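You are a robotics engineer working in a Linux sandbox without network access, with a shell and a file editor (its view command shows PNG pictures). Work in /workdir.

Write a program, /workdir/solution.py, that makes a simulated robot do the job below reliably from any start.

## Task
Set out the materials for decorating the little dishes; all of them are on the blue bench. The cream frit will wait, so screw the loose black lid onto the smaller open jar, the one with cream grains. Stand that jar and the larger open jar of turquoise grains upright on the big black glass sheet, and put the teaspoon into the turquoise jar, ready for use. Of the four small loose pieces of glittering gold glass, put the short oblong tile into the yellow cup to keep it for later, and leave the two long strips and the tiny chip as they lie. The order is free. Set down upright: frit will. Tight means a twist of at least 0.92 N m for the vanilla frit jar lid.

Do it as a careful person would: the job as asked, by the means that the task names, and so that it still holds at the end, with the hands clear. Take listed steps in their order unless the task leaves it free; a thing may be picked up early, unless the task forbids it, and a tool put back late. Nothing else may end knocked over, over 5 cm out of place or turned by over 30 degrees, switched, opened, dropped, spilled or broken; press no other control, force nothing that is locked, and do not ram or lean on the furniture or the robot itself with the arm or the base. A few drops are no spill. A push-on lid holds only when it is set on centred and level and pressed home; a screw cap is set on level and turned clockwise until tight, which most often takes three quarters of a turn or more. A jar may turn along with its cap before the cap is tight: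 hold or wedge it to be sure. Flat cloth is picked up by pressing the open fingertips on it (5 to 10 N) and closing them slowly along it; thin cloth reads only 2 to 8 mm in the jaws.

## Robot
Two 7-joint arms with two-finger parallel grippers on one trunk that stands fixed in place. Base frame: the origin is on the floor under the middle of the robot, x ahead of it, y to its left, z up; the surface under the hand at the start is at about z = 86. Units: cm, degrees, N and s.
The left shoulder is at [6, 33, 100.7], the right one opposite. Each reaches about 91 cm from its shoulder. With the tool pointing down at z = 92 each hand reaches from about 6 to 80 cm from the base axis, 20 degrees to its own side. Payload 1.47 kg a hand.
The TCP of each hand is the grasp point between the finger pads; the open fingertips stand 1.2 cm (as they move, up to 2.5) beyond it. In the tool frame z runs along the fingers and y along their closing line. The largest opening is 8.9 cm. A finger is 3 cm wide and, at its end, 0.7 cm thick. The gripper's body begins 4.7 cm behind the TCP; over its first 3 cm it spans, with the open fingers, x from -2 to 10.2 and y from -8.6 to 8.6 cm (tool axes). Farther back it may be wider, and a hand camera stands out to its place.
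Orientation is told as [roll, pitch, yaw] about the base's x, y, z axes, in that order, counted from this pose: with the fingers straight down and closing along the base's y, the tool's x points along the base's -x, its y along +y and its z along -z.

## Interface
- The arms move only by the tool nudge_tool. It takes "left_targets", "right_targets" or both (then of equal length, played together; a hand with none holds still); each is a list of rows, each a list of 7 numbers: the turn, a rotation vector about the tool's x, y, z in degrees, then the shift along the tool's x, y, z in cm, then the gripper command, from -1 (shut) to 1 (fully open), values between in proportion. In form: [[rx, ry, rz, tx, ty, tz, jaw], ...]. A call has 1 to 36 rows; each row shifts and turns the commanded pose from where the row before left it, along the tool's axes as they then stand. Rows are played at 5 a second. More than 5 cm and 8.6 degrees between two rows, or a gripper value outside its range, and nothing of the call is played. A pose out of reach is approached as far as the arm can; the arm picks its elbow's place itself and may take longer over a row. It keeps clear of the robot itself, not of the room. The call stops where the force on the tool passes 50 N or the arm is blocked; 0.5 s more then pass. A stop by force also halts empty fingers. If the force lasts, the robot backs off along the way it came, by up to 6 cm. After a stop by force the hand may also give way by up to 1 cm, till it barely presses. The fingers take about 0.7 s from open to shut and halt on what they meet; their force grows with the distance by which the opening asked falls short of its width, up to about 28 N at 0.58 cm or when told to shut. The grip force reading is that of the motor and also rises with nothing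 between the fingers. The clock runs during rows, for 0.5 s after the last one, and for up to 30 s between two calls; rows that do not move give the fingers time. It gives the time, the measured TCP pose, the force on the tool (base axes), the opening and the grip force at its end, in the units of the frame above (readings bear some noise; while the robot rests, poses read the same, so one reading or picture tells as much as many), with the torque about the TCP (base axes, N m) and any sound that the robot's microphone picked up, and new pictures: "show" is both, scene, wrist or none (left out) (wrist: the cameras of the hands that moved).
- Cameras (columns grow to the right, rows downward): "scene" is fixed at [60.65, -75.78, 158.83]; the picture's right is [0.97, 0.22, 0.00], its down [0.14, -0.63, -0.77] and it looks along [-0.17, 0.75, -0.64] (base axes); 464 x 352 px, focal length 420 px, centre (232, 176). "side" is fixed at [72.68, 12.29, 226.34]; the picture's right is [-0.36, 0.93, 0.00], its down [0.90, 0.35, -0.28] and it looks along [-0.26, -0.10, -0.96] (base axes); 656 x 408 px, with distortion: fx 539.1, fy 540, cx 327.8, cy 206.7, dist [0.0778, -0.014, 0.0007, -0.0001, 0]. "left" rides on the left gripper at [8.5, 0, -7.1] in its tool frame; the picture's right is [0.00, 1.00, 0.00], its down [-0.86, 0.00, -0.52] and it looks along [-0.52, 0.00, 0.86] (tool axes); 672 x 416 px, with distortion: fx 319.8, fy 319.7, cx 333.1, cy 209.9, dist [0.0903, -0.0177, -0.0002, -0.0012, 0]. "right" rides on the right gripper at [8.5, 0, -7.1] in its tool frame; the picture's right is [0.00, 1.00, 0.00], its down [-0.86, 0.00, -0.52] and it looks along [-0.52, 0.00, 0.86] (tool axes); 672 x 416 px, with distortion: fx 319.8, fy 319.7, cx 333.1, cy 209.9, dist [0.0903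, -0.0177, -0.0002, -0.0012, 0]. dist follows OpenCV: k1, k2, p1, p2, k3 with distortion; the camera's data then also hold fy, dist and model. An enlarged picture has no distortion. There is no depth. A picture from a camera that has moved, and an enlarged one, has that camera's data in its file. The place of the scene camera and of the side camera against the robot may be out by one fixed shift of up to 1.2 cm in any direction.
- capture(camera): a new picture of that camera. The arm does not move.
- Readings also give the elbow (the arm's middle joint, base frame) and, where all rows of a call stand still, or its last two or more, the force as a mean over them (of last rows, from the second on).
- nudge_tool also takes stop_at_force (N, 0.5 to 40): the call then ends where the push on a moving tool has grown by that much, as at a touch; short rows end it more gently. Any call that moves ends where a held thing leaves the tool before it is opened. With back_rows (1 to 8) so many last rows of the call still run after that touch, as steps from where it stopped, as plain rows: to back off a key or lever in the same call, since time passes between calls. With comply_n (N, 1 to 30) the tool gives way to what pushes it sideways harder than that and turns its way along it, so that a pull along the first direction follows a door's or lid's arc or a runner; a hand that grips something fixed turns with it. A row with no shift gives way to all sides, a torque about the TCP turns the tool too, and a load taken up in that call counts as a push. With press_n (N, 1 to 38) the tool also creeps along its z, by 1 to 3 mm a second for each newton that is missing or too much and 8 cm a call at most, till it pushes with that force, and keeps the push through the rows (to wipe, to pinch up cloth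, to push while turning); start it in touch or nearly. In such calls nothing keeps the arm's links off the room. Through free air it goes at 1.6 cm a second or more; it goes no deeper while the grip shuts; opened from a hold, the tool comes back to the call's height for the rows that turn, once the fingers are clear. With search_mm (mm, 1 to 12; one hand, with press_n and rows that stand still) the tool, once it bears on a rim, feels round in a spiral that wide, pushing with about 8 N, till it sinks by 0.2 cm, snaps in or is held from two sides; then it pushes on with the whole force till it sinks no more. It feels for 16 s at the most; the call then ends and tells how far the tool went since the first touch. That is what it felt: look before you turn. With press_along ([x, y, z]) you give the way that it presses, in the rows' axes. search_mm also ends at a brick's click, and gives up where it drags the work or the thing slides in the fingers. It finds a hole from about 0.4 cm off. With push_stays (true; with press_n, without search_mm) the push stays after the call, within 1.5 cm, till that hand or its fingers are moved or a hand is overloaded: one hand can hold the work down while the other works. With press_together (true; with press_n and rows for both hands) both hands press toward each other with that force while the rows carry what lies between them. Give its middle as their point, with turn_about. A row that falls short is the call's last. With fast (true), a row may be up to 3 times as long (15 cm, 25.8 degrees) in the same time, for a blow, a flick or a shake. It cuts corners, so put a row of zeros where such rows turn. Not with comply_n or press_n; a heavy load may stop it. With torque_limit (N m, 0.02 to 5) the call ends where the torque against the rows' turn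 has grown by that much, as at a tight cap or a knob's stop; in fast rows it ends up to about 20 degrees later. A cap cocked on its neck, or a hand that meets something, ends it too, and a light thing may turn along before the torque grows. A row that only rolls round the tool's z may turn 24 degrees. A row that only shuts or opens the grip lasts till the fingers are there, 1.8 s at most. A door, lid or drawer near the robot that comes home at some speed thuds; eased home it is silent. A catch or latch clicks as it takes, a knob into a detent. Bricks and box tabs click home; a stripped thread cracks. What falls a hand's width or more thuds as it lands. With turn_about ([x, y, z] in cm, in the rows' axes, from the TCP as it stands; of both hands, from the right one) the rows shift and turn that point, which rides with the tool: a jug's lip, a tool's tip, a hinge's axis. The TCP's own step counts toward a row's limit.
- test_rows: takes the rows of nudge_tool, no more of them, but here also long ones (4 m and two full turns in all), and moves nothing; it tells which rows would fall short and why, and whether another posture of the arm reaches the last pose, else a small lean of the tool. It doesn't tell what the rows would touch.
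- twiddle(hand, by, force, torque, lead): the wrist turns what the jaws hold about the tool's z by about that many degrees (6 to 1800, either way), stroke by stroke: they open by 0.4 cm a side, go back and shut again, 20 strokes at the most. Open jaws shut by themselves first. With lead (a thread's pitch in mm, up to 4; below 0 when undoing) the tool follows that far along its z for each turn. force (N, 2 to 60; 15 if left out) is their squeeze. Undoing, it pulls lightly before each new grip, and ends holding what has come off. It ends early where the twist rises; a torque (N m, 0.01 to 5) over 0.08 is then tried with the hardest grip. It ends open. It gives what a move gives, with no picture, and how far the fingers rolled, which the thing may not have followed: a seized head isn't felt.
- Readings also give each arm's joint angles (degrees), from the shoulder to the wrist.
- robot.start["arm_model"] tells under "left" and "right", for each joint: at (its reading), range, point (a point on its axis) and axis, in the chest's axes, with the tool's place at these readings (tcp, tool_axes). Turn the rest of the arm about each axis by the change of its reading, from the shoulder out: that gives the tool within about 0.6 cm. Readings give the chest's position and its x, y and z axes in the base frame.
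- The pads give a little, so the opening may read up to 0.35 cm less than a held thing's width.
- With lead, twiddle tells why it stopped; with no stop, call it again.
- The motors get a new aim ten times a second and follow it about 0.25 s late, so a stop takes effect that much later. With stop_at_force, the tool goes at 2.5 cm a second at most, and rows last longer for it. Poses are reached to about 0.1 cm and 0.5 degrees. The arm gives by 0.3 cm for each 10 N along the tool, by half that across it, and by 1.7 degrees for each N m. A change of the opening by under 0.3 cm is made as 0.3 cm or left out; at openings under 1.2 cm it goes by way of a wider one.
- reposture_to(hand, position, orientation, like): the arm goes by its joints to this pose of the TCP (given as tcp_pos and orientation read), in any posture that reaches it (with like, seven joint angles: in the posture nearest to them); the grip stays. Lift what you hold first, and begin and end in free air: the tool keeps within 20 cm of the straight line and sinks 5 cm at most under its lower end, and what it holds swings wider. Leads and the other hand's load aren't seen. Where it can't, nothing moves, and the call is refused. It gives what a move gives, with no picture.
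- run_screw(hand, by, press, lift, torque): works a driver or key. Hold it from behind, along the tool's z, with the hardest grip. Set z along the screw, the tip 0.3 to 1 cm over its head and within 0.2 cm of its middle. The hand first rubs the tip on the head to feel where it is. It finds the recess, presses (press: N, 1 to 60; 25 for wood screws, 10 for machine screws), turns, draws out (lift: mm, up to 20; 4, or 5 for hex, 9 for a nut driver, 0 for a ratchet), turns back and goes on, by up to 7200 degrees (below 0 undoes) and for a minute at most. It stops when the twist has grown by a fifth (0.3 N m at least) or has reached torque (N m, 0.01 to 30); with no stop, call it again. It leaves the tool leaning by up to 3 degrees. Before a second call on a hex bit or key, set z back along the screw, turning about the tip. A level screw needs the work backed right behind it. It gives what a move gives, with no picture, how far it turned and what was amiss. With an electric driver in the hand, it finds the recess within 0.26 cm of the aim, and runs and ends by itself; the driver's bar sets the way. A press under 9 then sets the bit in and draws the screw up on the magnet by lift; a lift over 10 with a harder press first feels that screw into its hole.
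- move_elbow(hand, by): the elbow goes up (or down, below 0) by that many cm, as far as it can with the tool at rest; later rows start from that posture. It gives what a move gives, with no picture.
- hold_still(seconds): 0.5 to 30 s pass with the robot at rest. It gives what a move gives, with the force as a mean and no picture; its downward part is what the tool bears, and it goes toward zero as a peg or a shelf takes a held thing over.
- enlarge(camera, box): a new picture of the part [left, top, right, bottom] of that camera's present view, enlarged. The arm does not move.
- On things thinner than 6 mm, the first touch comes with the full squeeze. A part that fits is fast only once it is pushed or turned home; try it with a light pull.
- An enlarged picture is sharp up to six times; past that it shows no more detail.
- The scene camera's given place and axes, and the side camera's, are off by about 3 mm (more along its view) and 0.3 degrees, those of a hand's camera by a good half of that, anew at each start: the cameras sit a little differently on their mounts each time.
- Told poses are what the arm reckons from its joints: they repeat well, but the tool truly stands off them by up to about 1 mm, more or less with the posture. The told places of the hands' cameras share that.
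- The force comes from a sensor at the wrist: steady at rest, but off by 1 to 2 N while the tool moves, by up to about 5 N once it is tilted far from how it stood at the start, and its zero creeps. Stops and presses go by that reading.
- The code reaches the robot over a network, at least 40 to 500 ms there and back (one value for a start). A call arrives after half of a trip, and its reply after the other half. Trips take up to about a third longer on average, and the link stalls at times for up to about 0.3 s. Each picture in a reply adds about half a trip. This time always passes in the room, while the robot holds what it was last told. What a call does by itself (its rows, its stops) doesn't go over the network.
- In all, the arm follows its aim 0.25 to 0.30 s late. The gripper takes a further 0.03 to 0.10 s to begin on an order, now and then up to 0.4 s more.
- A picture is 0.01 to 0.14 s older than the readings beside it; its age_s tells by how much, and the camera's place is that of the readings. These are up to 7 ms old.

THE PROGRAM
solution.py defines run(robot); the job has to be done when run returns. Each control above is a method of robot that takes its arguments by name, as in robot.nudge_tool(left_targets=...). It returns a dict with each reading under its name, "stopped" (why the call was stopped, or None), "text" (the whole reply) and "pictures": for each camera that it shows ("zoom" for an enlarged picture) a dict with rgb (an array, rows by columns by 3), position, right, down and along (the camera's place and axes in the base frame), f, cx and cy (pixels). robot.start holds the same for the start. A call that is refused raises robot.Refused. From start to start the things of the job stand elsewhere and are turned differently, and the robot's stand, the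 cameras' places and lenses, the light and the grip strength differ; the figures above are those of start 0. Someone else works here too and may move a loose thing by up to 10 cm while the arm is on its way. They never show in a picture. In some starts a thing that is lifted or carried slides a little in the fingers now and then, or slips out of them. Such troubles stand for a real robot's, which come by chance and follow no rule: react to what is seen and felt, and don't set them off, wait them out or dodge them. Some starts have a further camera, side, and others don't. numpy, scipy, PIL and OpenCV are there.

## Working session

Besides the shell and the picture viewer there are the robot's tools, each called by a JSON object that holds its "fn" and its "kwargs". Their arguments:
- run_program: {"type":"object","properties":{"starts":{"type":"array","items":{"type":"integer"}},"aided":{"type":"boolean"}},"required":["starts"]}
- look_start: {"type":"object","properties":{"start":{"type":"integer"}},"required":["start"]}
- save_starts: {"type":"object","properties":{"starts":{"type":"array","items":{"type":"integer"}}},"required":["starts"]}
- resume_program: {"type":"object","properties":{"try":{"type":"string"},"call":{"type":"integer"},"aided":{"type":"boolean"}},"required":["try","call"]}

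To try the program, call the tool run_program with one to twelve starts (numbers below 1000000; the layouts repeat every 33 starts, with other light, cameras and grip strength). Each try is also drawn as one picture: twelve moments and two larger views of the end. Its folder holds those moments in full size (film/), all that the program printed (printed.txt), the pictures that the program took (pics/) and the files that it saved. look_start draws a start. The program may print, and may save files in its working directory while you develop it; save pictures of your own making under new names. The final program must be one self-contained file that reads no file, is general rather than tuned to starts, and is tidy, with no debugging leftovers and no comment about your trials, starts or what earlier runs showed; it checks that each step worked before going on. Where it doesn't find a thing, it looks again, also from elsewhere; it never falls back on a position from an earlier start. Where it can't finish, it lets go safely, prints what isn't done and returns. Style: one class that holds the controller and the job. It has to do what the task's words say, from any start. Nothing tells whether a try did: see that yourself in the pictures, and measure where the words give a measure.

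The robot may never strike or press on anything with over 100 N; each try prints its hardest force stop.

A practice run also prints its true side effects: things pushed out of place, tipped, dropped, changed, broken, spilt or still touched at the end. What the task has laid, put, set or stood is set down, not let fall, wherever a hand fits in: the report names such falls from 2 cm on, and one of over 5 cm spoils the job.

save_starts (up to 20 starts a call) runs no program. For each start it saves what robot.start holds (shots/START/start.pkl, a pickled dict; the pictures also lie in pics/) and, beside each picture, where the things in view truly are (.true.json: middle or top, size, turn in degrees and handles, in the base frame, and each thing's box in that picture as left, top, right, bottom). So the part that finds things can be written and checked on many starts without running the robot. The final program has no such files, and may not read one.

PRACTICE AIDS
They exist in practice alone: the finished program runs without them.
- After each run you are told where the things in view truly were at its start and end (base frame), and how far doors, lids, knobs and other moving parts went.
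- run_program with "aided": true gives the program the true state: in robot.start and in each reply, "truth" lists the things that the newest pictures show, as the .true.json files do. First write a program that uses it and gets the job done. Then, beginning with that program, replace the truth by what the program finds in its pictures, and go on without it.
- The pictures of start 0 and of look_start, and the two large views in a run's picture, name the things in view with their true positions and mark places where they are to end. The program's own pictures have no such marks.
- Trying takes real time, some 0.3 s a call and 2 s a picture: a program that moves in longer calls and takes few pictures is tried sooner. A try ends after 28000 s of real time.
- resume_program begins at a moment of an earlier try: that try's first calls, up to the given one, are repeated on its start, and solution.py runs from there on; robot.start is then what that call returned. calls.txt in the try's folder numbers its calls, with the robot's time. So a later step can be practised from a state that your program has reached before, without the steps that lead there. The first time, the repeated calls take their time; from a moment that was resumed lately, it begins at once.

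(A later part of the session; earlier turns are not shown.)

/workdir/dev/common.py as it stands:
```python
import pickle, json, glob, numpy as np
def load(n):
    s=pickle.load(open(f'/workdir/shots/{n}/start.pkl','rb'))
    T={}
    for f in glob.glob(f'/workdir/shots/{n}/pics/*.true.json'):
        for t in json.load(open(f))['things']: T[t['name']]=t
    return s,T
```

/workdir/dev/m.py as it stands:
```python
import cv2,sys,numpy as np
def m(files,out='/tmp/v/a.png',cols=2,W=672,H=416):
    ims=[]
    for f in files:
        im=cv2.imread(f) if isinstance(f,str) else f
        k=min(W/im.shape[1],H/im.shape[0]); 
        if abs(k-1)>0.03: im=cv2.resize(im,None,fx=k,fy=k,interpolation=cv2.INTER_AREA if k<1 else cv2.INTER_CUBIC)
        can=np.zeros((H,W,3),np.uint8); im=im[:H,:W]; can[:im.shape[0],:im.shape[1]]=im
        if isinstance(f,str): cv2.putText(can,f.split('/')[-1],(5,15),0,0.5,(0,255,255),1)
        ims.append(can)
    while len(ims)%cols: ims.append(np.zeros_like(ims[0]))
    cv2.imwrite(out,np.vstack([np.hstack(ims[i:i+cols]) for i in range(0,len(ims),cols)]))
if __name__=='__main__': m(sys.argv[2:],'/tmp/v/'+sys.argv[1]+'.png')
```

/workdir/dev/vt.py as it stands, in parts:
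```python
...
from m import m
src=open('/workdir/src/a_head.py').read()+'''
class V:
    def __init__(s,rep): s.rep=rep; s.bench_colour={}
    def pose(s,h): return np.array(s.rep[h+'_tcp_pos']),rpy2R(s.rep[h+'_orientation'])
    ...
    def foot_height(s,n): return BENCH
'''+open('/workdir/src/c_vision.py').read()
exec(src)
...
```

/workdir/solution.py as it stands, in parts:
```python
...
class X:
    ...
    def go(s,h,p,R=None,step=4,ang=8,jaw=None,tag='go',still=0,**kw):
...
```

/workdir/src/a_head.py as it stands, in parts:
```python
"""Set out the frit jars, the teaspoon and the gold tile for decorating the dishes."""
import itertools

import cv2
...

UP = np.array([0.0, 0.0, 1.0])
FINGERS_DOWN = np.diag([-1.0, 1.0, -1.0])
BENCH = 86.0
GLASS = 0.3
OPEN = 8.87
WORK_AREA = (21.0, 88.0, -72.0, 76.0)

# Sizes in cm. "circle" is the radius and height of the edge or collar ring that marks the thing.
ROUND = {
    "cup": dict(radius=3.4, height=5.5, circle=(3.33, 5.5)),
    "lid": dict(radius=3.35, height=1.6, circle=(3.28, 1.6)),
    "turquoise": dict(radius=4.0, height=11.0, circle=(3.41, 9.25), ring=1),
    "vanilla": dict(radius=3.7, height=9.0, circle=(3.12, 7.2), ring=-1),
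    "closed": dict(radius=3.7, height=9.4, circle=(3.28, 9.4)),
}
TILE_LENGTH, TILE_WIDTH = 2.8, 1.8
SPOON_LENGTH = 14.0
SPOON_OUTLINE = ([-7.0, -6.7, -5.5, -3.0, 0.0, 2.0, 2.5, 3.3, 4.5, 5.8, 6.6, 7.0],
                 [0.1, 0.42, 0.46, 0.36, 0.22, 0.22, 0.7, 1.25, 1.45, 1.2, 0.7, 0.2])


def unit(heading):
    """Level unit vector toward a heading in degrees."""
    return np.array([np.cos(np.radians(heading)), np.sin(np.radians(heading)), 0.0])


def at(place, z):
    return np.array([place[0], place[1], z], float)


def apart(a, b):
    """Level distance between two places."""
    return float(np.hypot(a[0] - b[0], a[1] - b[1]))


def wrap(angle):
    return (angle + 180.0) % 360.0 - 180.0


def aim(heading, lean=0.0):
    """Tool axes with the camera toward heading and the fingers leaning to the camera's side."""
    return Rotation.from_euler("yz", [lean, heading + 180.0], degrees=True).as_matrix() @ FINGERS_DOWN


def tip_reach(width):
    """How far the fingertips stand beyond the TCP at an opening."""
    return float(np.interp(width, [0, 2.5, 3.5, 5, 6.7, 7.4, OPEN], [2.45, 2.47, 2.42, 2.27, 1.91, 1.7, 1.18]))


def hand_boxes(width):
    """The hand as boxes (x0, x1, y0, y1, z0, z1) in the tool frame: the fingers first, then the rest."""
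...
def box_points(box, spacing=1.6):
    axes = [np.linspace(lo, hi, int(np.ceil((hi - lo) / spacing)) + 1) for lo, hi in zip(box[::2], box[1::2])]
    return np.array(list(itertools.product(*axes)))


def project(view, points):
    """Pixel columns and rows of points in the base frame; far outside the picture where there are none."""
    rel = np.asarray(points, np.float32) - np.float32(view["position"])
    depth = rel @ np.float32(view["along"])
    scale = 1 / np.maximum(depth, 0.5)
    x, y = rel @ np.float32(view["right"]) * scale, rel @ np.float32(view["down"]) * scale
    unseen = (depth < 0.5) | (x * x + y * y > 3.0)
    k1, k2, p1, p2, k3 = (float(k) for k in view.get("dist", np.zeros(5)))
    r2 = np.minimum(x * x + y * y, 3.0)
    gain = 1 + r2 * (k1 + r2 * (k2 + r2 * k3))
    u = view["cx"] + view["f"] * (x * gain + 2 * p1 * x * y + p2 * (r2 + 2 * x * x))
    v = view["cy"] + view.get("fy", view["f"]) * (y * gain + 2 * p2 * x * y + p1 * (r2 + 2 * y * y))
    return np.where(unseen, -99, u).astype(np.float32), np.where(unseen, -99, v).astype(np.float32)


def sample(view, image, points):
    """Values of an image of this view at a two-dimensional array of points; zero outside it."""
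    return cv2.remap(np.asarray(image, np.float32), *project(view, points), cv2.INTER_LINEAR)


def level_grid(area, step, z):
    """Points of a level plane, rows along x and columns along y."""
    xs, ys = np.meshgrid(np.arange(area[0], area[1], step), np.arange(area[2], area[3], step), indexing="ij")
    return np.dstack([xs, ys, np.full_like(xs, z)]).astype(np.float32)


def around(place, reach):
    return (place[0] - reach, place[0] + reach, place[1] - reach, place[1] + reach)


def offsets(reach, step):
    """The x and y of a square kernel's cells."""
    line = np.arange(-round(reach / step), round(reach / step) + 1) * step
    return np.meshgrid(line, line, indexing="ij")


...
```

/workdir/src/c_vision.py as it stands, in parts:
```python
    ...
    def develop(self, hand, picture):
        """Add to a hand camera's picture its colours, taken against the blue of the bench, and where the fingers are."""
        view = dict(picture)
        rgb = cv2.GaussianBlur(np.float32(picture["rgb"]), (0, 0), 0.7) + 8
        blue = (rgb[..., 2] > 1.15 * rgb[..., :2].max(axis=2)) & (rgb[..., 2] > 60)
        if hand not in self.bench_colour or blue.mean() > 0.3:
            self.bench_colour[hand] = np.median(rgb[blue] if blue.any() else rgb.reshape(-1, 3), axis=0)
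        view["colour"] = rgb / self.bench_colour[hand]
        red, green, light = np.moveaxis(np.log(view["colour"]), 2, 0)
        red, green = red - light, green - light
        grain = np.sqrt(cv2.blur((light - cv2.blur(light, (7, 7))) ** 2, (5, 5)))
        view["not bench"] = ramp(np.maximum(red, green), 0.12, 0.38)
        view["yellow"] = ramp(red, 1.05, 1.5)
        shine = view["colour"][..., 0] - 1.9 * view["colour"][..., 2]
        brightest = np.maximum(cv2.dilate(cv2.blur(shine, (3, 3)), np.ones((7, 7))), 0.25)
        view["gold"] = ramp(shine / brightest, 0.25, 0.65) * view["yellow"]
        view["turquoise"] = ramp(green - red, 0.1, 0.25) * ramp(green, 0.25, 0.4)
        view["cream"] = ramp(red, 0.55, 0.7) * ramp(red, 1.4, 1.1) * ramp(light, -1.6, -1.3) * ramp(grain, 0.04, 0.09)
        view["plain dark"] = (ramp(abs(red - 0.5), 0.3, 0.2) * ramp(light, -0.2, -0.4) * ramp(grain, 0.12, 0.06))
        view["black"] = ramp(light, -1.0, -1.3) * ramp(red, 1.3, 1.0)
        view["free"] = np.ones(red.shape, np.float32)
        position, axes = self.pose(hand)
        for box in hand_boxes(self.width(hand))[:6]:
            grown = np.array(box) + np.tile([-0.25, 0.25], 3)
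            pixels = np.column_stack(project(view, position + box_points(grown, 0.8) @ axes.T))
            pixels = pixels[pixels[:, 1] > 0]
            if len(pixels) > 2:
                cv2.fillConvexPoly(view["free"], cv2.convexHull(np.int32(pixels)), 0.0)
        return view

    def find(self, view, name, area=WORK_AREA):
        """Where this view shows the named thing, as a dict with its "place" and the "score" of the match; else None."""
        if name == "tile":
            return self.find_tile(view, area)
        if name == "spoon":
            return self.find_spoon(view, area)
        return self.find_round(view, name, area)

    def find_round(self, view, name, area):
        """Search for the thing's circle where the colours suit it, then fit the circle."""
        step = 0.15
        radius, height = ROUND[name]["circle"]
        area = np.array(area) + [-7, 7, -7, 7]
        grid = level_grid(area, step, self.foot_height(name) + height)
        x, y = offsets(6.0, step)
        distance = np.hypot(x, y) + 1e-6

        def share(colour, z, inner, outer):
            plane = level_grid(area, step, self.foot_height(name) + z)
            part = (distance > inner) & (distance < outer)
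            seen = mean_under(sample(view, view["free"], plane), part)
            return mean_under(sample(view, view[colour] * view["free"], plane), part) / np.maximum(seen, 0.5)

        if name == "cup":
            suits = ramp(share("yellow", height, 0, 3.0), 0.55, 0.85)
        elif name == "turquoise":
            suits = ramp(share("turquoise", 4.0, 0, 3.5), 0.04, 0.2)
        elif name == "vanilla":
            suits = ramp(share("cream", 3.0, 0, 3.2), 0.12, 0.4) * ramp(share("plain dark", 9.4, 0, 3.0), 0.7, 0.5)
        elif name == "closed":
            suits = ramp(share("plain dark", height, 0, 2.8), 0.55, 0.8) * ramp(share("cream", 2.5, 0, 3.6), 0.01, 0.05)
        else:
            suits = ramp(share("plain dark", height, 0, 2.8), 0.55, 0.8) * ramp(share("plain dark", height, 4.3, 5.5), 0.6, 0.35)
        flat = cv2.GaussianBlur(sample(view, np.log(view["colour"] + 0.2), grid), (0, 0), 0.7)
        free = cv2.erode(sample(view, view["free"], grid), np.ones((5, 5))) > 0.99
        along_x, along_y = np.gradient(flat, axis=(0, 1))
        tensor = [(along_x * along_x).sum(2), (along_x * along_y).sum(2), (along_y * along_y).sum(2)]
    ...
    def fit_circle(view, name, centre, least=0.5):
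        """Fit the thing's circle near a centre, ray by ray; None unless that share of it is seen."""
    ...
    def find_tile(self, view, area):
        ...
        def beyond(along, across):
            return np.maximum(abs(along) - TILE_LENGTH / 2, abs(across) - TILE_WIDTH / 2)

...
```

```bash
cd /workdir; python3 - <<'E'
s=open('src/a_head.py').read()
i=s.index('UP = np.array'); j=s.index('TILE_LENGTH')
s=s[:i]+'''UP = np.array([0.0, 0.0, 1.0])
FINGERS_DOWN = np.diag([-1.0, 1.0, -1.0])
SIDE = {"left": 1, "right": -1}
OPEN = 8.87
WRIST_RANGE = 160.0
BENCH = 86.0
GLASS = 0.3
WORK_AREA = (22.0, 82.0, -72.0, 76.0)
TIGHT, AIMED_TWIST = 0.92, 1.15

# Stances of the left hand (x, y, z, heading), mirrored for the right; the last one is out of the other's way.
VIEWPOINTS = [(36, 12, 124, 180), (45, 18, 122, -90), (60, 12, 120, 0), (38, 50, 120, 135)]
HOLDING_POSTURE = [46, 13, -30, 141, 104, 81, -151]
HOLDING_LEAN, HOLDING_HEIGHT = 85.0, 5.4

# Sizes in cm. "circle" is the radius and height of the edge or collar ring that marks the thing,
# "grip" the height of the TCP over its foot and the width that the fingers meet there.
ROUND = {
    "cup": dict(radius=3.4, height=5.5, circle=(3.33, 5.5)),
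    "lid": dict(radius=3.35, height=1.6, circle=(3.28, 1.6), grip=(2.2, 6.7)),
    "turquoise": dict(radius=4.0, height=11.0, circle=(3.41, 9.25), ring=1, grip=(11.4, 6.6)),
    "vanilla": dict(radius=3.7, height=9.0, circle=(3.12, 7.2), ring=-1),
    "closed": dict(radius=3.7, height=9.4, circle=(3.28, 9.4), grip=(9.7, 6.7)),
}
THREAD_PITCH = 0.4
'''+s[j:]
s=s.replace('''def tip_reach(width):''','''def outward(hand, place):
    """The heading from a hand's shoulder to a place: the middle of the wrist's range there."""
    return np.degrees(np.arctan2(place[1] - 33.0 * SIDE[hand], place[0] - 6.0))


def stance(hand, position, heading, lean=0.0):
    """A pose as x, y, z, heading and lean, the heading counted so that the wrist can turn from one to another."""
    middle = outward(hand, position)
    return np.array([*position, middle + wrap(heading - middle), lean], float)


def between(start, end, step, turn=7.5):
    """Stances from after start up to end, at most step cm and turn degrees apart."""
    change = abs(end - start)
    count = int(np.ceil(max(np.linalg.norm(change[:3]) / step, change[3:].sum() / turn, 1)))
    return list(np.linspace(start, end, count + 1)[1:])


def raised(pose, by):
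    return pose + np.array([0, 0, by, 0, 0])


def tip_reach(width):''')
open('src/a_head.py','w').write(s)
E
cat > src/b_motion.py <<'E'
class FritSetter:
    """Drives both arms, finds the things with the hand cameras and does the job step by step.

    A step that goes wrong raises RuntimeError; the hands are then freed and the step is tried again.
    """

    def __init__(self, robot):
        self.robot = robot
        self.reading = robot.start
        self.aimed = {hand: self.pose(hand) for hand in SIDE}
        self.opening = dict.fromkeys(SIDE, OPEN)
        self.held = dict.fromkeys(SIDE)
        self.usual_posture = list(robot.start["right_joint angles"])
        self.bench_colour = {}
        self.camera_error = {}
        self.things = {}
        self.loose = {"tile", "cup", "turquoise", "spoon", "lid", "vanilla"}
        self.done = set()

    # ---------------------------------------------------------------- moving

    def pose(self, hand):
        turn = Rotation.from_euler("xyz", self.reading[hand + "_orientation"], degrees=True)
        return np.array(self.reading[hand + "_tcp_pos"], float), turn.as_matrix() @ FINGERS_DOWN

    def width(self, hand):
        return self.reading[hand + "_gripper_width"]

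    def wrench(self, hand):
        return np.array([self.reading[hand + "_wrist_force"], self.reading[hand + "_moment"]], float)

    def now(self, hand):
        """The stance that the hand was last sent to."""
        position, axes = self.aimed[hand]
        heading = np.degrees(np.arctan2(axes[1, 1], axes[0, 1])) + 90
        wrist = outward(hand, position) + SIDE[hand] * self.reading[hand + "_joint angles"][6]
        lean = np.degrees(np.arctan2(axes[:, 2] @ unit(heading), -axes[2, 2]))
        return np.array([*position, wrist + wrap(heading - wrist), lean])

    def play(self, hand, stances, **stops):
        """Go through the stances, one a row. Gives True if a touch or the twist stopped the hand."""
        for first in range(0, len(stances), 36):
            rows = []
            for pose in stances[first:first + 36]:
                position, axes = self.aimed[hand]
                self.aimed[hand] = (pose[:3], aim(*pose[3:]))
                turn = Rotation.from_matrix(axes.T @ self.aimed[hand][1]).as_rotvec(degrees=True)
                row = [*turn, *(axes.T @ (pose[:3] - position)), 2 * self.opening[hand] / OPEN - 1]
                rows.append([round(float(value), 5) for value in row])
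            self.reading = self.robot.nudge_tool(**{hand + "_targets": rows}, **stops)
            if self.reading["stopped"]:
                self.aimed[hand] = self.pose(hand)
            self.check_hold(hand)
            if self.reading["stopped"]:
                return True
        return False

    def move(self, hand, *corners, step=3.5, **stops):
        """Go straight from corner to corner, with a short rest at each; nothing may stop the hand."""
        corners = [self.now(hand), *corners]
        stances = [pose for start, end in zip(corners, corners[1:]) if abs(end - start).max() > 0.01
                   for pose in between(start, end, step) + [end]]
        if self.play(hand, stances, **stops):
            raise RuntimeError(f"the {hand} hand was stopped: {self.reading['stopped']}")
        position, axes = self.pose(hand)
        turn = Rotation.from_matrix(axes.T @ self.aimed[hand][1]).magnitude()
        if np.linalg.norm(position - corners[-1][:3]) > 0.6 or np.degrees(turn) > 3:
            self.aimed[hand] = (position, axes)
            raise RuntimeError(f"the {hand} hand fell short of its aim")

    def rest(self, hand, rows=2):
        self.play(hand, [self.now(hand)] * rows)

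    def set_jaws(self, hand, opening):
        if opening != self.opening[hand]:
            self.opening[hand] = opening
            self.rest(hand)

    def touch_down(self, hand, depth, force=3.0, step=0.15):
        """Sink until something is met, and give the height of the TCP there; None if nothing is."""
        start = self.now(hand)
        met = self.play(hand, between(start, raised(start, -depth), step), stop_at_force=force)
        return self.pose(hand)[0][2] if met else None

    def reposture(self, hand, pose, like):
        angles = Rotation.from_matrix(aim(*pose[3:]) @ FINGERS_DOWN).as_euler("xyz", degrees=True)
        self.reading = self.robot.reposture_to(hand=hand, position=pose[:3].tolist(), orientation=angles.tolist(), like=like)
        self.aimed[hand] = self.pose(hand)

    def obstacles(self, ignored):
        """Upright cylinders (x, y, radius, top) around the things that have been seen."""
        cylinders = []
        for name, thing in self.things.items():
            if name in ignored:
                continue
            if name == "spoon":
                cylinders += [(*(thing["place"] + along * unit(thing["heading"])[:2]), 1.6, BENCH + 1.4)
                              for along in np.linspace(-5.6, 5.6, 6)]
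            elif name == "turquoise" and "spoon" not in self.loose:
                cylinders.append((*thing["place"], 5.0, BENCH + 16.5))
            elif name in ROUND:
                cylinders.append((*thing["place"], ROUND[name]["radius"], BENCH + GLASS + ROUND[name]["height"]))
        return cylinders

    def room(self, hand, stances, opening=None, ignored=()):
        """The least gap that the hand and its load leave to the things at these stances."""
        points = hand_points(round(self.width(hand) if opening is None else opening, 1))
        if self.held[hand]:
            points = np.vstack([points, self.held[hand]["points"]])
            ignored = (*ignored, self.held[hand]["name"])
        points = np.vstack([pose[:3] + points @ aim(*pose[3:]).T for pose in stances])
        return min((np.maximum(np.hypot(points[:, 0] - x, points[:, 1] - y) - radius, points[:, 2] - top).min()
                    for x, y, radius, top in self.obstacles(ignored)), default=99.0)

    def roomiest(self, hand, choices, opening=None, ignored=(), liked=None):
        """Of several lists of stances, the one that leaves room and whose heading is nearest to the liked one."""
        liked = self.now(hand)[3] if liked is None else liked
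        rooms = [self.room(hand, stances, opening, ignored) for stances in choices]
        merits = [min(room, 2.0) - 0.002 * abs(stances[0][3] - liked) for room, stances in zip(rooms, choices)]
        if not choices or rooms[np.argmax(merits)] < 0.2:
            raise RuntimeError(f"there is no room for the {hand} hand")
        return choices[np.argmax(merits)]

    def fly(self, hand, end, swerves=(0,), **pace):
        """Rise as far as needed to pass the things, cross over to a stance and sink to it."""
        start = self.now(hand)
        lowest = max(start[2], end[2], 0 if self.held[hand] or apart(start, end) < 2 else BENCH + 16)
        aside = np.array([start[1] - end[1], end[0] - start[0], 0, 0, 0]) / max(apart(start, end), 1)
        for level, swerve, share in itertools.product(lowest + np.arange(0, 24, 1.5), swerves, (0.5, 0.25, 0.75)):
            first, last = raised(start, level - start[2]), raised(end, level - end[2])
            corners = [first, first + share * (last - first) + swerve * aside, last] if swerve else [first, last]
            if (not swerve and share != 0.5) or (swerve and not 32 < corners[1][0] < 64):
                continue
            way = [pose for a, b in zip(corners, corners[1:]) for pose in between(a, b, 2.0, 15)]
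            if self.room(hand, way) > min(1.2, self.room(hand, [first, last]) - 0.1) > 0.3:
                return self.move(hand, *corners, end, **pace)
        raise RuntimeError(f"there is no clear way for the {hand} hand")

    def to_viewpoint(self, hand, viewpoint):
        x, y, z, heading = viewpoint
        self.fly(hand, stance(hand, (x, y * SIDE[hand], z), heading * SIDE[hand]))

    def park(self, hand):
        self.to_viewpoint(hand, VIEWPOINTS[-1])

    # ---------------------------------------------------------------- holding

    def grasp(self, hand, name, width, points):
        """Shut the fingers on a thing; points outline it in the tool frame."""
        self.set_jaws(hand, 0.0)
        self.rest(hand, 1)
        if abs(self.width(hand) - width) > 0.45:
            self.set_jaws(hand, min(max(self.width(hand), width) + 1.0, OPEN))
            raise RuntimeError(f"the fingers missed the {name}")
        self.held[hand] = dict(name=name, width=self.width(hand), points=np.array(points), home=self.now(hand))

    def check_hold(self, hand):
        held = self.held[hand]
        if held and self.width(hand) < held["width"] - 0.4:
            self.held[hand] = None
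            position, axes = self.pose(hand)
            if held["name"] in self.things:
                self.things[held["name"]]["place"] = (position + axes @ held["points"].mean(axis=0))[:2]
            raise RuntimeError(f"the {held['name']} slipped out of the fingers")

    def release(self, hand, play=1.2):
        self.held[hand] = None
        self.set_jaws(hand, min(self.width(hand) + play, OPEN))

    def put_back(self, hand):
        """Set what the hand holds down where it was taken from."""
        home = self.held[hand]["home"]
        self.fly(hand, raised(home, 1.8), step=1.5)
        self.touch_down(hand, 2.5)
        self.release(hand, 0.6)

    def free_hands(self):
        """After a setback: set down what is held and draw both hands up clear of everything."""
        for hand in SIDE:
            for action in (self.put_back, self.withdraw):
                try:
                    if action == self.withdraw or self.held[hand]:
                        action(hand)
                except (RuntimeError, self.robot.Refused) as trouble:
                    print(f"While freeing the {hand} hand: {trouble}")
                    self.aimed[hand] = self.pose(hand)

    def withdraw(self, hand):
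        """Let go, lift the hand clear and bring it back to pointing down."""
        if self.held[hand]:
            self.touch_down(hand, self.now(hand)[2] - BENCH, step=0.3)
        if self.opening[hand] == 0:
            self.release(hand)
        start = self.now(hand)
        if start[4] > 70:
            self.set_jaws(hand, OPEN)
            back = start - np.array([*5 * unit(start[3]), 0, 0]) * (start[2] < BENCH + 12)
            self.move(hand, back, raised(back, BENCH + 31 - back[2]), step=2.5)
            self.reposture(hand, stance(hand, (36, -24, BENCH + 34), 130), self.usual_posture)
        elif start[2] < BENCH + 21:
            self.move(hand, raised(start, BENCH + 21 - start[2]), step=2.5)

E
cat > src/d_job.py <<'E'

    # ---------------------------------------------------------------- finding

    def look(self, hand):
        return self.develop(hand, self.robot.capture(camera=hand)["pictures"][hand])

    def note(self, views, reach=None):
        """Update the places of the loose things that these views show well; give the names of those."""
        seen = set()
        for name in sorted(self.loose - {held["name"] for held in self.held.values() if held}):
            area = WORK_AREA
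            if reach is not None:
                if name not in self.things or name == "tile" or apart(self.things[name]["place"], reach) > 26:
                    continue
                area = around(self.things[name]["place"], 11)
            sightings = [found for view in views if (found := self.find(view, name, area)) and found["score"] > 0.55]
            if sightings:
                self.things[name] = max(sightings, key=lambda found: found["score"])
                seen.add(name)
        return seen

    def surveys(self, hand):
        """Look over the bench from one viewpoint after another, giving each view and what it showed."""
        for viewpoint in VIEWPOINTS:
            self.to_viewpoint(hand, viewpoint)
            view = self.look(hand)
            yield view, self.note([view])

    def search(self, hand, name):
        if not any(name in seen for _, seen in self.surveys(hand)):
            raise RuntimeError(f"the {name} is nowhere to be seen")
        return self.things[name]

    def sight(self, hand, name, heading, height, stand_off):
        """Look at a thing from close above the place where it was; give where it is, or None if it has gone."""
        place = self.things[name]["place"]
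        pose = stance(hand, at(place, BENCH + height) - stand_off * unit(heading), heading)
        while self.room(hand, [pose]) < 1.0:
            pose = raised(pose, 1.0)
        self.fly(hand, pose)
        view = self.look(hand)
        self.note([view], reach=place)
        found = self.find(view, name, around(place, 12))
        if found is None or found["score"] < (0.8 if name == "tile" else 0.5):
            self.things.pop(name)
            return None
        self.things[name] = found
        return dict(found, view=view, axes=self.pose(hand)[1][:2, :2]) if apart(found["place"], place) < 1.2 else None

    def locate(self, hand, name, heading_for, height, twice=False, stand_off=0.0):
        """Hover at a thing until a picture confirms its place, ending at the heading that heading_for(thing) gives.

        Looking twice, from opposite sides, also measures the error of the hand's camera.
        """
        for _ in range(6):
            thing = self.things.get(name) or self.search(hand, name)
            heading = heading_for(thing)
            first = None
            if twice:
                turn = wrap(heading - outward(hand, thing["place"]))
                opposite = heading - np.copysign(min(180, abs(turn) + WRIST_RANGE), turn)
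                first = self.sight(hand, name, opposite, height, stand_off)
                if first is None:
                    continue
                heading = heading_for(first) if "heading" in first else heading
            found = self.sight(hand, name, heading, height, stand_off)
            if found is None or ("heading" in found and abs(wrap(heading_for(found) - heading)) > 8):
                continue
            if first:
                change = found["axes"] - first["axes"]
                if np.linalg.det(change) < 2:
                    continue
                error = np.linalg.solve(change, found["place"] - first["place"])
                self.camera_error[hand] = self.camera_error.get(hand, 0) + error
                found["shift"] = found["axes"] @ error
                self.things[name]["place"] = found["place"] = found["place"] - found["shift"]
            return found
        raise RuntimeError(f"the place of the {name} could not be confirmed")

    def upright_choices(self, hand, positions):
        """For each heading that the wrist allows at all these positions, the stances with the fingers down."""
        headings = outward(hand, positions[0]) + np.arange(-150, 151, 10)
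        return [[np.array([*position, heading, 0.0]) for position in positions] for heading in headings
                if all(abs(heading - outward(hand, position)) <= WRIST_RANGE for position in positions)]

    def free_spots(self, hand, name, ground):
        """Places on the bare sheet or bench where a jar can stand, with the margin that each leaves."""
        for view, _ in self.surveys(hand):
            places, reach = self.bare_ground(view, ground)
            margin = reach - ROUND[name]["radius"]
            for x, y, radius, top in self.obstacles((name,)):
                gap = np.hypot(*(places - [x, y]).T) - radius - ROUND[name]["radius"]
                margin = np.minimum(margin, gap - (4.0 if top > BENCH + 8 else 0.5))
            if margin.max(initial=0) > 0.8:
                return places[margin > 0.8], margin[margin > 0.8]
        raise RuntimeError(f"no free place for the {name} jar was seen")

    # ---------------------------------------------------------------- the job

    def take_turn(self, hand):
        self.park("left" if hand == "right" else "right")

    def keep_tile(self, hand="left"):
        """Put the gold tile into the yellow cup."""
        self.take_turn(hand)
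        if "cup" not in self.things:
            self.search(hand, "cup")
        self.set_jaws(hand, TILE_WIDTH + 0.55)

        def heading_for(tile):
            choices = [[stance(hand, at(tile["place"], BENCH + 2.8), tile["heading"] + turn)] for turn in (0, 180)]
            choices = [poses for poses in choices if abs(poses[0][3] - outward(hand, poses[0])) < WRIST_RANGE]
            return self.roomiest(hand, choices, liked=outward(hand, tile["place"]) + 60)[0][3]

        tile = self.locate(hand, "tile", heading_for, 11.0, twice=True)
        heading = heading_for(tile)
        along = self.clear_of_gold(tile, heading, self.width(hand))
        self.move(hand, stance(hand, at(tile["place"], BENCH + 4.2) + along * unit(heading), heading), step=1.0)
        self.settle(hand)
        if (self.touch_down(hand, 2.5) or 99) > BENCH + 3.0:
            raise RuntimeError("the fingers did not get down beside the tile")
        self.grasp(hand, "tile", TILE_WIDTH, box_points((-along - 1.4, -along + 1.4, -0.9, 0.9, 2.2, 2.5)))
        self.move(hand, raised(self.now(hand), 1.8), step=0.6)

        def over_cup(cup):
            return self.roomiest(hand, self.upright_choices(hand, [at(cup["place"], BENCH + 3.4)]), ignored=("cup",))[0][3]

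        cup = self.locate(hand, "cup", over_cup, 10.5, stand_off=3.0)
        heading = self.now(hand)[3]
        self.move(hand, stance(hand, at(cup["place"], BENCH + 9.0) + along / 2 * unit(heading), heading), step=1.5)
        self.touch_down(hand, 4.5, force=2.0, step=0.4) or self.touch_down(hand, 1.6, force=2.0)
        if self.now(hand)[2] > BENCH + 4.6:
            raise RuntimeError("the tile did not get down into the cup")
        self.release(hand, 0.5)
        self.loose.discard("tile")
        self.things.pop("tile")
        self.withdraw(hand)

    def settle(self, hand):
        """Take out the small sideways error with which the arm has come to rest."""
        position, axes = self.aimed[hand]
        pose = self.now(hand)
        miss = (position - self.pose(hand)[0]) * [1, 1, 0]
        if np.linalg.norm(miss) > 0.03:
            self.play(hand, [pose + np.array([*miss, 0, 0])] * 2)

    def take_round(self, hand, name, spot=None, liked=None, twice=False):
        """Take a lid or a jar from above, at a heading that also suits the spot where it is to go."""
        shape = ROUND[name]
        height, width = shape["grip"]
        opening = min(width + 1.8, OPEN)

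        def heading_for(thing):
            positions = [at(place, BENCH + height) for place in (thing["place"], spot) if place is not None]
            return self.roomiest(hand, self.upright_choices(hand, positions), opening, (name,), liked)[0][3]

        self.set_jaws(hand, opening)
        thing = self.locate(hand, name, heading_for, shape["circle"][1] + 10, twice or hand not in self.camera_error)
        pose = stance(hand, at(thing["place"], self.foot_height(name) + height), self.now(hand)[3])
        self.move(hand, raised(pose, 2.6), step=1.0)
        self.move(hand, pose, step=0.5, stop_at_force=4.0)
        outline = [shape["radius"] * unit(angle) + z * UP for angle in range(0, 360, 20)
                   for z in np.linspace(height - shape["height"], height, 4)]
        self.grasp(hand, name, width, outline)
        position, axes = self.pose(hand)
        return (at(thing["place"], position[2]) - position) @ axes[:, 0]

    def carry(self, hand, name, spot):
        """Take a jar, carry it low around whatever is in the way, and set it down upright."""
        self.take_round(hand, name, spot)
        lifted = raised(self.now(hand), 1.8)
        self.move(hand, lifted, step=0.6)
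        self.fly(hand, np.array([*spot, *lifted[2:]]), swerves=(0, 4, -4, 8, -8, 12, -12, 16, -16), step=0.6, stop_at_force=6.0)
        if self.touch_down(hand, 2.6, force=4.0) is None:
            raise RuntimeError(f"the {name} jar did not come to stand")
        self.things[name]["place"] = self.pose(hand)[0][:2]
        self.release(hand, 1.8)

    def stand_jar(self, hand, name):
        """Stand a jar on the bare black sheet, toward the hand's own side, and see that it is there."""
        self.take_turn(hand)
        places, margins = self.free_spots(hand, name, "sheet")
        spot = places[np.argmin(places[:, 0] - 0.5 * SIDE[hand] * places[:, 1] - 4 * np.minimum(margins, 1.7))]
        self.carry(hand, name, spot)
        heading = self.now(hand)[3]
        jar = self.locate(hand, name, lambda _: heading, ROUND[name]["circle"][1] + 10)
        if apart(jar["place"], spot) > 0.8:
            raise RuntimeError(f"the {name} jar does not stand where it was set")

    def stand_turquoise(self):
        self.stand_jar("right", "turquoise")

    def stand_vanilla(self):
        self.stand_jar("left", "closed")

    def put_spoon(self, hand="right"):
        """Take the spoon by its handle with a leaning hand, tip it bowl down and stand it in the turquoise jar."""
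        self.take_turn(hand)
        self.set_jaws(hand, 2.8)
        spoon = self.locate(hand, "spoon", lambda spoon: spoon["heading"], 14.0, twice=hand not in self.camera_error)
        axes, along = aim(spoon["heading"], 30), unit(spoon["heading"])
        position = at(spoon["place"], BENCH) - 3.6 * along - axes @ [-1.5, 0, tip_reach(2.8)]
        pose = stance(hand, position, spoon["heading"], 30)
        self.roomiest(hand, [[pose]], ignored=("spoon",))
        self.move(hand, raised(pose, 6.0), raised(pose, 1.5), step=1.5)
        if (self.touch_down(hand, 2.2) or 99) > pose[2] + 0.6:
            raise RuntimeError("the fingers did not get down beside the spoon")
        outline = [(at(spoon["place"], BENCH + 1.0) + reach * along - self.pose(hand)[0]) @ axes for reach in np.linspace(-7, 7, 8)]
        self.grasp(hand, "spoon", 0.8, outline)
        self.move(hand, raised(self.now(hand), 3.0), step=0.8)

        def dipped(jar, heading, height):
            return stance(hand, at(jar["place"], BENCH + height) - aim(heading, -50) @ outline[-1], heading, -50)

        jar = self.things["turquoise"]
        choices = [[dipped(jar, outward(hand, jar["place"]) + turn, 2.0)] for turn in (-130, -110, -90, 90, 110, 130)]
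        heading = self.roomiest(hand, choices, ignored=("turquoise",))[0][3]
        self.fly(hand, dipped(jar, heading, 13.0), step=2.5)
        self.touch_down(hand, 8.0, force=2.0, step=0.5) or self.touch_down(hand, 4.6, force=2.0, step=0.2)
        if self.now(hand)[2] > dipped(jar, heading, 4.0)[2]:
            raise RuntimeError("the spoon did not get down into the jar")
        self.release(hand, 0.8)
        self.loose.discard("spoon")
        self.things.pop("spoon")
        pose = self.now(hand)
        self.move(hand, pose - np.array([*8 * aim(*pose[3:])[:, 2], 0, 0]), step=1.0)
        self.withdraw(hand)

    def start_lid(self, hand="left"):
        """Set the lid on the jar of cream grains and run it down its thread."""
        self.take_turn(hand)
        jar = self.things.get("vanilla") or self.search(hand, "vanilla")
        off_centre = self.take_round(hand, "lid", liked=outward(hand, jar["place"]) - 30, twice=True)
        self.move(hand, raised(self.now(hand), 1.8), step=0.6)
        jar = self.locate(hand, "vanilla", lambda jar: outward(hand, jar["place"]) + 150, 12.7, twice=True, stand_off=5.0)
        heading = self.now(hand)[3]
        seated = stance(hand, at(jar["place"], self.foot_height("vanilla") + 10.2) - off_centre * unit(heading), heading)
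        self.seat_lid(hand, seated)
        start = raised(self.now(hand), -0.15)
        centre = start[:3] + off_centre * unit(heading)
        turns = [np.array([*(centre - off_centre * unit(heading - turn) - UP * THREAD_PITCH * turn / 360), heading - turn, 0])
                 for turn in np.arange(0, 301, 7.5)]
        clear = list(itertools.takewhile(lambda pose: self.room(hand, [pose], ignored=("vanilla",)) > 0.5, turns))
        self.play(hand, clear, torque_limit=0.3)
        self.release(hand)
        self.loose = self.loose - {"lid", "vanilla"} | {"closed"}
        self.things.pop("lid")
        self.things["closed"] = self.things.pop("vanilla")

    def seat_lid(self, hand, seated):
        """Lower the lid over the neck; where it rides on the rim, shift it toward the side that bears."""
        self.move(hand, raised(seated, 2.5), step=1.5)
        for _ in range(8):
            self.move(hand, raised(seated, 1.4), step=0.5)
            self.settle(hand)
            idle = self.wrench(hand)
            height = self.touch_down(hand, 2.2)
            if height is None:
                raise RuntimeError("the lid met no jar")
            if height < seated[2] + 0.5:
                return
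            self.play(hand, [raised(self.now(hand), -0.15)] * 3)
            moment = (self.wrench(hand) - idle)[1]
            toward = np.array([-moment[1], moment[0], 0, 0, 0])
            self.move(hand, raised(self.now(hand), 0.6), step=0.5)
            seated = seated + 0.08 * toward / max(np.linalg.norm(toward), 0.02)
        raise RuntimeError("the lid would not go over the neck")

    def holding_stances(self, place):
        """The stances in which the right hand comes from the side to hold a jar; None if there is no room."""
        choices = [[stance("right", at(place, BENCH + HOLDING_HEIGHT) - back * unit(heading), heading, HOLDING_LEAN)
                    for back in (5.0, 0.0)] for heading in (90, 100, 80, 110, 70) if heading > 70 or place[0] > 38]
        return next((poses for poses in choices if self.room("right", poses, OPEN, ("closed",)) > 1.2), None)

    def tighten_lid(self, hand="left", holder="right"):
        """Hold the jar with one hand and turn the lid tight with the other."""
        self.take_turn(hand)
        jar = self.locate(hand, "closed", lambda _: self.now(hand)[3], 19.4)
        if self.holding_stances(jar["place"]) is None:
            places, _ = self.free_spots(hand, "closed", "bench")
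            places = sorted((place for place in places[::7] if 30 < place[0] < 52 and abs(place[1]) < 25),
                            key=lambda place: apart(place, jar["place"]))
            spot = next((place for place in places if self.holding_stances(place + [1, 0]) is not None), None)
            if spot is None:
                raise RuntimeError("there is no room to hold the jar")
            self.carry(hand, "closed", spot)
            jar = self.locate(hand, "closed", lambda _: self.now(hand)[3], 19.4)
        back, around_jar = self.holding_stances(jar["place"])
        self.park(hand)
        self.set_jaws(holder, OPEN)
        self.reposture(holder, raised(back, BENCH + 31 - back[2]), HOLDING_POSTURE)
        self.move(holder, raised(back, 3.0), step=1.8)
        self.move(holder, back, around_jar, step=0.5, stop_at_force=5.0)
        self.set_jaws(holder, 0.0)
        self.rest(holder, 1)
        if abs(self.width(holder) - 2 * ROUND["closed"]["radius"]) > 0.45:
            raise RuntimeError("the holding hand missed the jar")
        heading = min(around_jar[3] + 25, outward(hand, jar["place"]) + WRIST_RANGE)
        self.set_jaws(hand, 7.9)
        self.fly(hand, stance(hand, at(jar["place"], BENCH + 19.4), heading))
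        lid = self.fit_circle(self.look(hand), "closed", at(jar["place"], self.foot_height("closed") + 9.4), least=0.35)
        if lid is None:
            raise RuntimeError("the lid is not seen on the held jar")
        self.things["closed"]["place"] = lid["place"]
        pose = stance(hand, at(lid["place"], self.foot_height("closed") + ROUND["closed"]["grip"][0]), heading)
        self.move(hand, raised(pose, 2.6), step=1.0)
        self.move(hand, pose, step=0.5, stop_at_force=4.0)
        twist = self.twist_tight(hand, pose, heading - around_jar[3] + 35)
        self.withdraw(hand)
        self.park(hand)
        self.withdraw(holder)
        if twist < TIGHT + 0.05:
            raise RuntimeError(f"the lid took a twist of only {twist:.2f} N m")

    def twist_tight(self, hand, pose, stroke):
        """Turn the lid clockwise, stroke by stroke, and give the greatest twist that it took."""
        greatest = 0.0
        for _ in range(8):
            self.move(hand, pose, step=0.5)
            idle = self.wrench(hand)[1, 2]
            self.set_jaws(hand, 0.0)
            if abs(self.width(hand) - ROUND["closed"]["grip"][1]) > 0.45:
                raise RuntimeError("the fingers missed the lid")
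            twist, stalls = 0.0, 0
            while (left := self.now(hand)[3] - pose[3] + stroke) > 1 and stalls < 3:
                start = self.now(hand)
                if twist < 0.25:
                    end = start - np.array([0, 0, THREAD_PITCH * left / 360, left, 0])
                    self.play(hand, between(start, end, 1.0, 3.0), torque_limit=0.25)
                    self.rest(hand)
                else:
                    end = start - np.array([0, 0, 0, np.clip((AIMED_TWIST + 0.03 - twist) / 0.06, 1.0, 5.0), 0])
                    self.play(hand, between(start, end, 1.0, 1.5) + [end] * 2)
                before, twist = twist, self.wrench(hand)[1, 2] - idle
                stalls = stalls + 1 if twist < before + 0.015 else 0
                greatest = max(greatest, twist)
                if greatest >= AIMED_TWIST:
                    break
            self.play(hand, between(self.now(hand), self.now(hand) + np.array([0, 0, 0, min(twist, 1.0) * 2, 0]), 1.0, 1.0))
            self.release(hand)
            if greatest >= AIMED_TWIST or (stalls >= 3 and greatest > TIGHT + 0.05):
                break
        return greatest

    def run(self):
        steps = [(self.keep_tile, None, "the tile is not in the cup"),
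                 (self.stand_turquoise, None, "the turquoise jar is not on the sheet"),
                 (self.put_spoon, self.stand_turquoise, "the spoon is not in the turquoise jar"),
                 (self.start_lid, None, "the lid is not on its jar"),
                 (self.tighten_lid, self.start_lid, "the lid is not tight"),
                 (self.stand_vanilla, self.tighten_lid, "the cream jar is not on the sheet")]
        self.note([self.develop(hand, self.robot.start["pictures"][hand]) for hand in SIDE])
        for _ in range(2):
            for step, needed, _ in steps:
                for _ in range(3):
                    if step in self.done or (needed and needed not in self.done):
                        break
                    try:
                        step()
                        self.done.add(step)
                    except (RuntimeError, self.robot.Refused) as trouble:
                        print(f"Setback in {step.__name__}: {trouble}")
                        self.free_hands()
        self.free_hands()
        undone = [words for step, _, words in steps if step not in self.done]
        print("Not done: " + "; ".join(undone) + "." if undone else "The job is done.")


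def run(robot):
    FritSetter(robot).run()
E
python3 - <<'E'
s=open('/workdir/src/a_head.py').read()
s=s.replace('import itertools\n','import functools\nimport itertools\n')
s=s.replace('''def project(view, points):''','''@functools.lru_cache
def hand_points(width):
    return np.vstack([box_points(box) for box in hand_boxes(width)])


def project(view, points):''')
open('/workdir/src/a_head.py','w').write(s)
s=open('/workdir/src/c_vision.py').read()
s=s.replace('''                cv2.fillConvexPoly(view["free"], cv2.convexHull(np.int32(pixels)), 0.0)
        return view
''','''                cv2.fillConvexPoly(view["free"], cv2.convexHull(np.int32(pixels)), 0.0)
        view["position"] = np.array(view["position"]) - axes[:, :2] @ self.camera_error.get(hand, np.zeros(2))
        return view

    def foot_height(self, name):
        """The height of what a thing stands on: the sheet if it was last seen there, else the bench."""
        place = self.things[name]["place"] if name in self.things else None
        on_sheet = place is not None and self.sheet is not None and cv2.pointPolygonTest(self.sheet, tuple(map(float, place)), False) > 0
        return BENCH + GLASS * on_sheet

    def bare_ground(self, view, ground):
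        """Places where the view shows the black "sheet" or the "bench", and how far around each it is bare."""
        step = 0.3
        grid = level_grid(WORK_AREA, step, BENCH + GLASS)
        colour = view["black"] if ground == "sheet" else 1 - view["not bench"]
        bare = cv2.morphologyEx(np.uint8(sample(view, colour * view["free"], grid) > 0.5), cv2.MORPH_CLOSE, np.ones((4, 4)))
        _, labels, stats, _ = cv2.connectedComponentsWithStats(cv2.morphologyEx(bare, cv2.MORPH_OPEN, np.ones((9, 9))))
        sizes = stats[:, cv2.CC_STAT_AREA] * (np.minimum(stats[:, 2], stats[:, 3]) * step > 10.5)
        sizes[0] = 0
        if sizes.max() * step ** 2 < 250:
            return np.zeros((0, 2)), np.zeros(0)
        bare = labels == sizes.argmax()
        if ground == "sheet":
            self.sheet = cv2.convexHull(grid[bare][:, :2])
        bare &= cv2.dilate(np.uint8(sample(view, view["gold"], grid) > 0.3), np.ones((9, 9))) == 0
        reach = cv2.distanceTransform(np.pad(np.uint8(bare), 1), cv2.DIST_L2, 5)[1:-1, 1:-1] * step
        return np.float64(grid[bare][:, :2]), reach[bare]

    @staticmethod
    def clear_of_gold(tile, heading, opening):
        """How far along the tile the fingers should stand to keep off the other pieces of gold glass."""
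        along, across = offsets(5.0, 0.05)
        middle = at(tile["place"] + tile.get("shift", 0), BENCH + 2 * GLASS)
        gold = sample(tile["view"], tile["view"]["gold"], middle + along[..., None] * unit(heading) + across[..., None] * unit(heading + 90))
        others = (gold > 0.5) & ((abs(along) > TILE_LENGTH / 2 + 0.15) | (abs(across) > TILE_WIDTH / 2 + 0.15))
        gap = cv2.distanceTransform(np.uint8(~others), cv2.DIST_L2, 5) * 0.05
        track = (abs(across) > TILE_WIDTH / 2) & (abs(across) < opening / 2 + 0.75)
        return max(np.arange(-1.0, 1.01, 0.1), key=lambda shift: min(gap[track & (abs(along - shift) < 1.5)].min(), 0.5) - 0.1 * abs(shift))
''')
open('/workdir/src/c_vision.py','w').write(s)
s=open('/workdir/src/b_motion.py').read()
s=s.replace("        self.things = {}\n","        self.things = {}\n        self.sheet = None\n")
open('/workdir/src/b_motion.py','w').write(s)
s=open('/workdir/dev/vt.py').read()
s=s.replace("s.bench_colour={}","s.bench_colour={}; s.camera_error={}; s.things={}; s.sheet=None")
open('/workdir/dev/vt.py','w').write(s)
E
cat > dev/trace.py <<'E'


# ---- development tracing
class Traced:
    def __init__(s, robot):
        s.r = robot; s.start = robot.start; s.Refused = robot.Refused; s.f = open('log.txt', 'w'); s.n = 0; s.job = None; s.views = 0
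    def log(s, *a):
        print(*a, file=s.f, flush=True)
    def __getattr__(s, name):
        def call(**kw):
            import sys
            fr = sys._getframe(1); chain = []
            while fr and fr.f_code.co_name != 'run':
                chain.append(fr.f_code.co_name); fr = fr.f_back
            try: rep = getattr(s.r, name)(**kw)
            except s.Refused as e:
                s.log('REFUSED', name, e); raise
            s.n += 1
            where = '>'.join(c for c in chain[::-1] if c not in ('play',) and c[0] != '<')
            if 'clock' in rep:
                h = kw.get('hand') or ('left' if 'left_targets' in kw else 'right')
                s.log(f"{s.n} {rep['clock']} {where} {h[0]} n{len(kw.get(h+'_targets',[]))} p={rep[h+'_tcp_pos']} o={rep[h+'_orientation']} F={rep[h+'_wrist_force']} M={rep[h+'_moment']} w={rep[h+'_gripper_width']} g={rep[h+'_grasp_force']} q7={rep[h+'_joint angles'][6]:.0f} {('STOP '+str(rep['stopped'])[:90]) if rep['stopped'] else ''}".replace(', ', ','))
                for ln in rep['text'].split('\n'):
                    if not ln.startswith(('left_', 'right_', 'chest', 'clock', 'left joints', 'right joints', 'stopped in')) and 'mean' not in ln: s.log('     |', ln[:200])
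            else:
                s.log(s.n, where, name, kw, ' '.join(f"{t['name'][-14:]}{t['centre']}/{t['yaw']:.0f}/{t['tilt']}".replace(', ', ',') for t in rep.get('truth', []) if 'sheet' not in t['name']))
            return rep
        return call


def run(robot):
    import pickle
    t = Traced(robot); job = FritSetter(t)
    find = job.find
    def logged(view, name, area=WORK_AREA):
        f = find(view, name, area)
        t.log('        find', name, f and {k: np.round(v, 2).tolist() for k, v in f.items()}); return f
    job.find = logged
    develop = job.develop
    def kept(hand, picture):
        pickle.dump(dict(pic=picture, hand=hand, rep={k: v for k, v in job.reading.items() if k not in ('pictures', 'truth')}, held=job.held, err=job.camera_error, bench=job.bench_colour), open(f'v{t.n:03d}_{hand}.pkl', 'wb'))
        return develop(hand, picture)
    job.develop = kept
    free = job.free_hands
    def freed():
        t.log('FREE HANDS'); free()
    job.free_hands = freed
    try: job.run()
    finally: t.log('camera error', job.camera_error)
E
cat > dev/build.sh <<'E'
#!/bin/bash
cd /workdir
cat src/a_head.py src/b_motion.py src/c_vision.py src/d_job.py > solution.py
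[ "$1" = dev ] && cat dev/trace.py >> solution.py
[ -n "$2" ] && cat $2 >> solution.py
python3 -c "import ast;ast.parse(open('solution.py').read())" && wc -l solution.py
E
chmod +x dev/build.sh; dev/build.sh dev; python3 -m pyflakes solution.py 2>&1 | head
cat > /tmp/t1.py <<'E'
import sys,pickle,time; sys.path.insert(0,'/workdir/dev'); sys.path.insert(0,'/workdir')
from solution import *
from common import load
from m import m
class R: pass
ims=[]
for n in range(0,40):
    s,T=load(n); r=R(); r.start=s; j=FritSetter(r)
    views=[j.develop(h,s['pictures'][h]) for h in SIDE]
    t0=time.time(); seen=j.note(views); t1=time.time()-t0
    o=[]
    for v,h,name in zip(views,SIDE,('closed','turquoise')):
        p,reach=j.bare_ground(v,'sheet'); mg=reach-ROUND[name]['radius']; ok=mg>0.8
        if ok.any():
            k=np.argmin(p[ok][:,0]-0.5*SIDE[h]*p[ok][:,1]-4*np.minimum(mg[ok],1.7)); o.append((np.round(p[ok][k]-T['big black glass sheet']['centre'][:2],1).tolist(),round(float(mg[ok][k]),1)))
        else: o.append(None)
    print(n,j.loose-seen,'tile',np.round(j.things['tile']['place']-T['dichroic glass tile']['centre'][:2],1) if 'tile' in seen else None,o,round(t1,1))
d=pickle.load(open('/workdir/runs/003_start2/tile_left.pkl','rb'))
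E
python3 /tmp/t1.py
```

```text
1016 solution.py
python3.13: No module named pyflakesTraceback (most recent call last):
  File "/tmp/t1.py", line 13, in <module>
    p,reach=j.bare_ground(v,'sheet'); mg=reach-ROUND[name]['radius']; ok=mg>0.8
            ~~~~~~~~~~~~~^^^^^^^^^^^
  File "/workdir/solution.py", line 414, in bare_ground
    self.sheet = cv2.convexHull(grid[bare][:, :2])
                 ~~~~~~~~~~~~~~^^^^^^^^^^^^^^^^^^^
cv2.error: OpenCV(4.12.0) /io/opencv/modules/imgproc/src/convhull.cpp:143: error: (-215:Assertion failed) total >= 0 && (depth == CV_32F || depth == CV_32S) in function 'convexHull'
```

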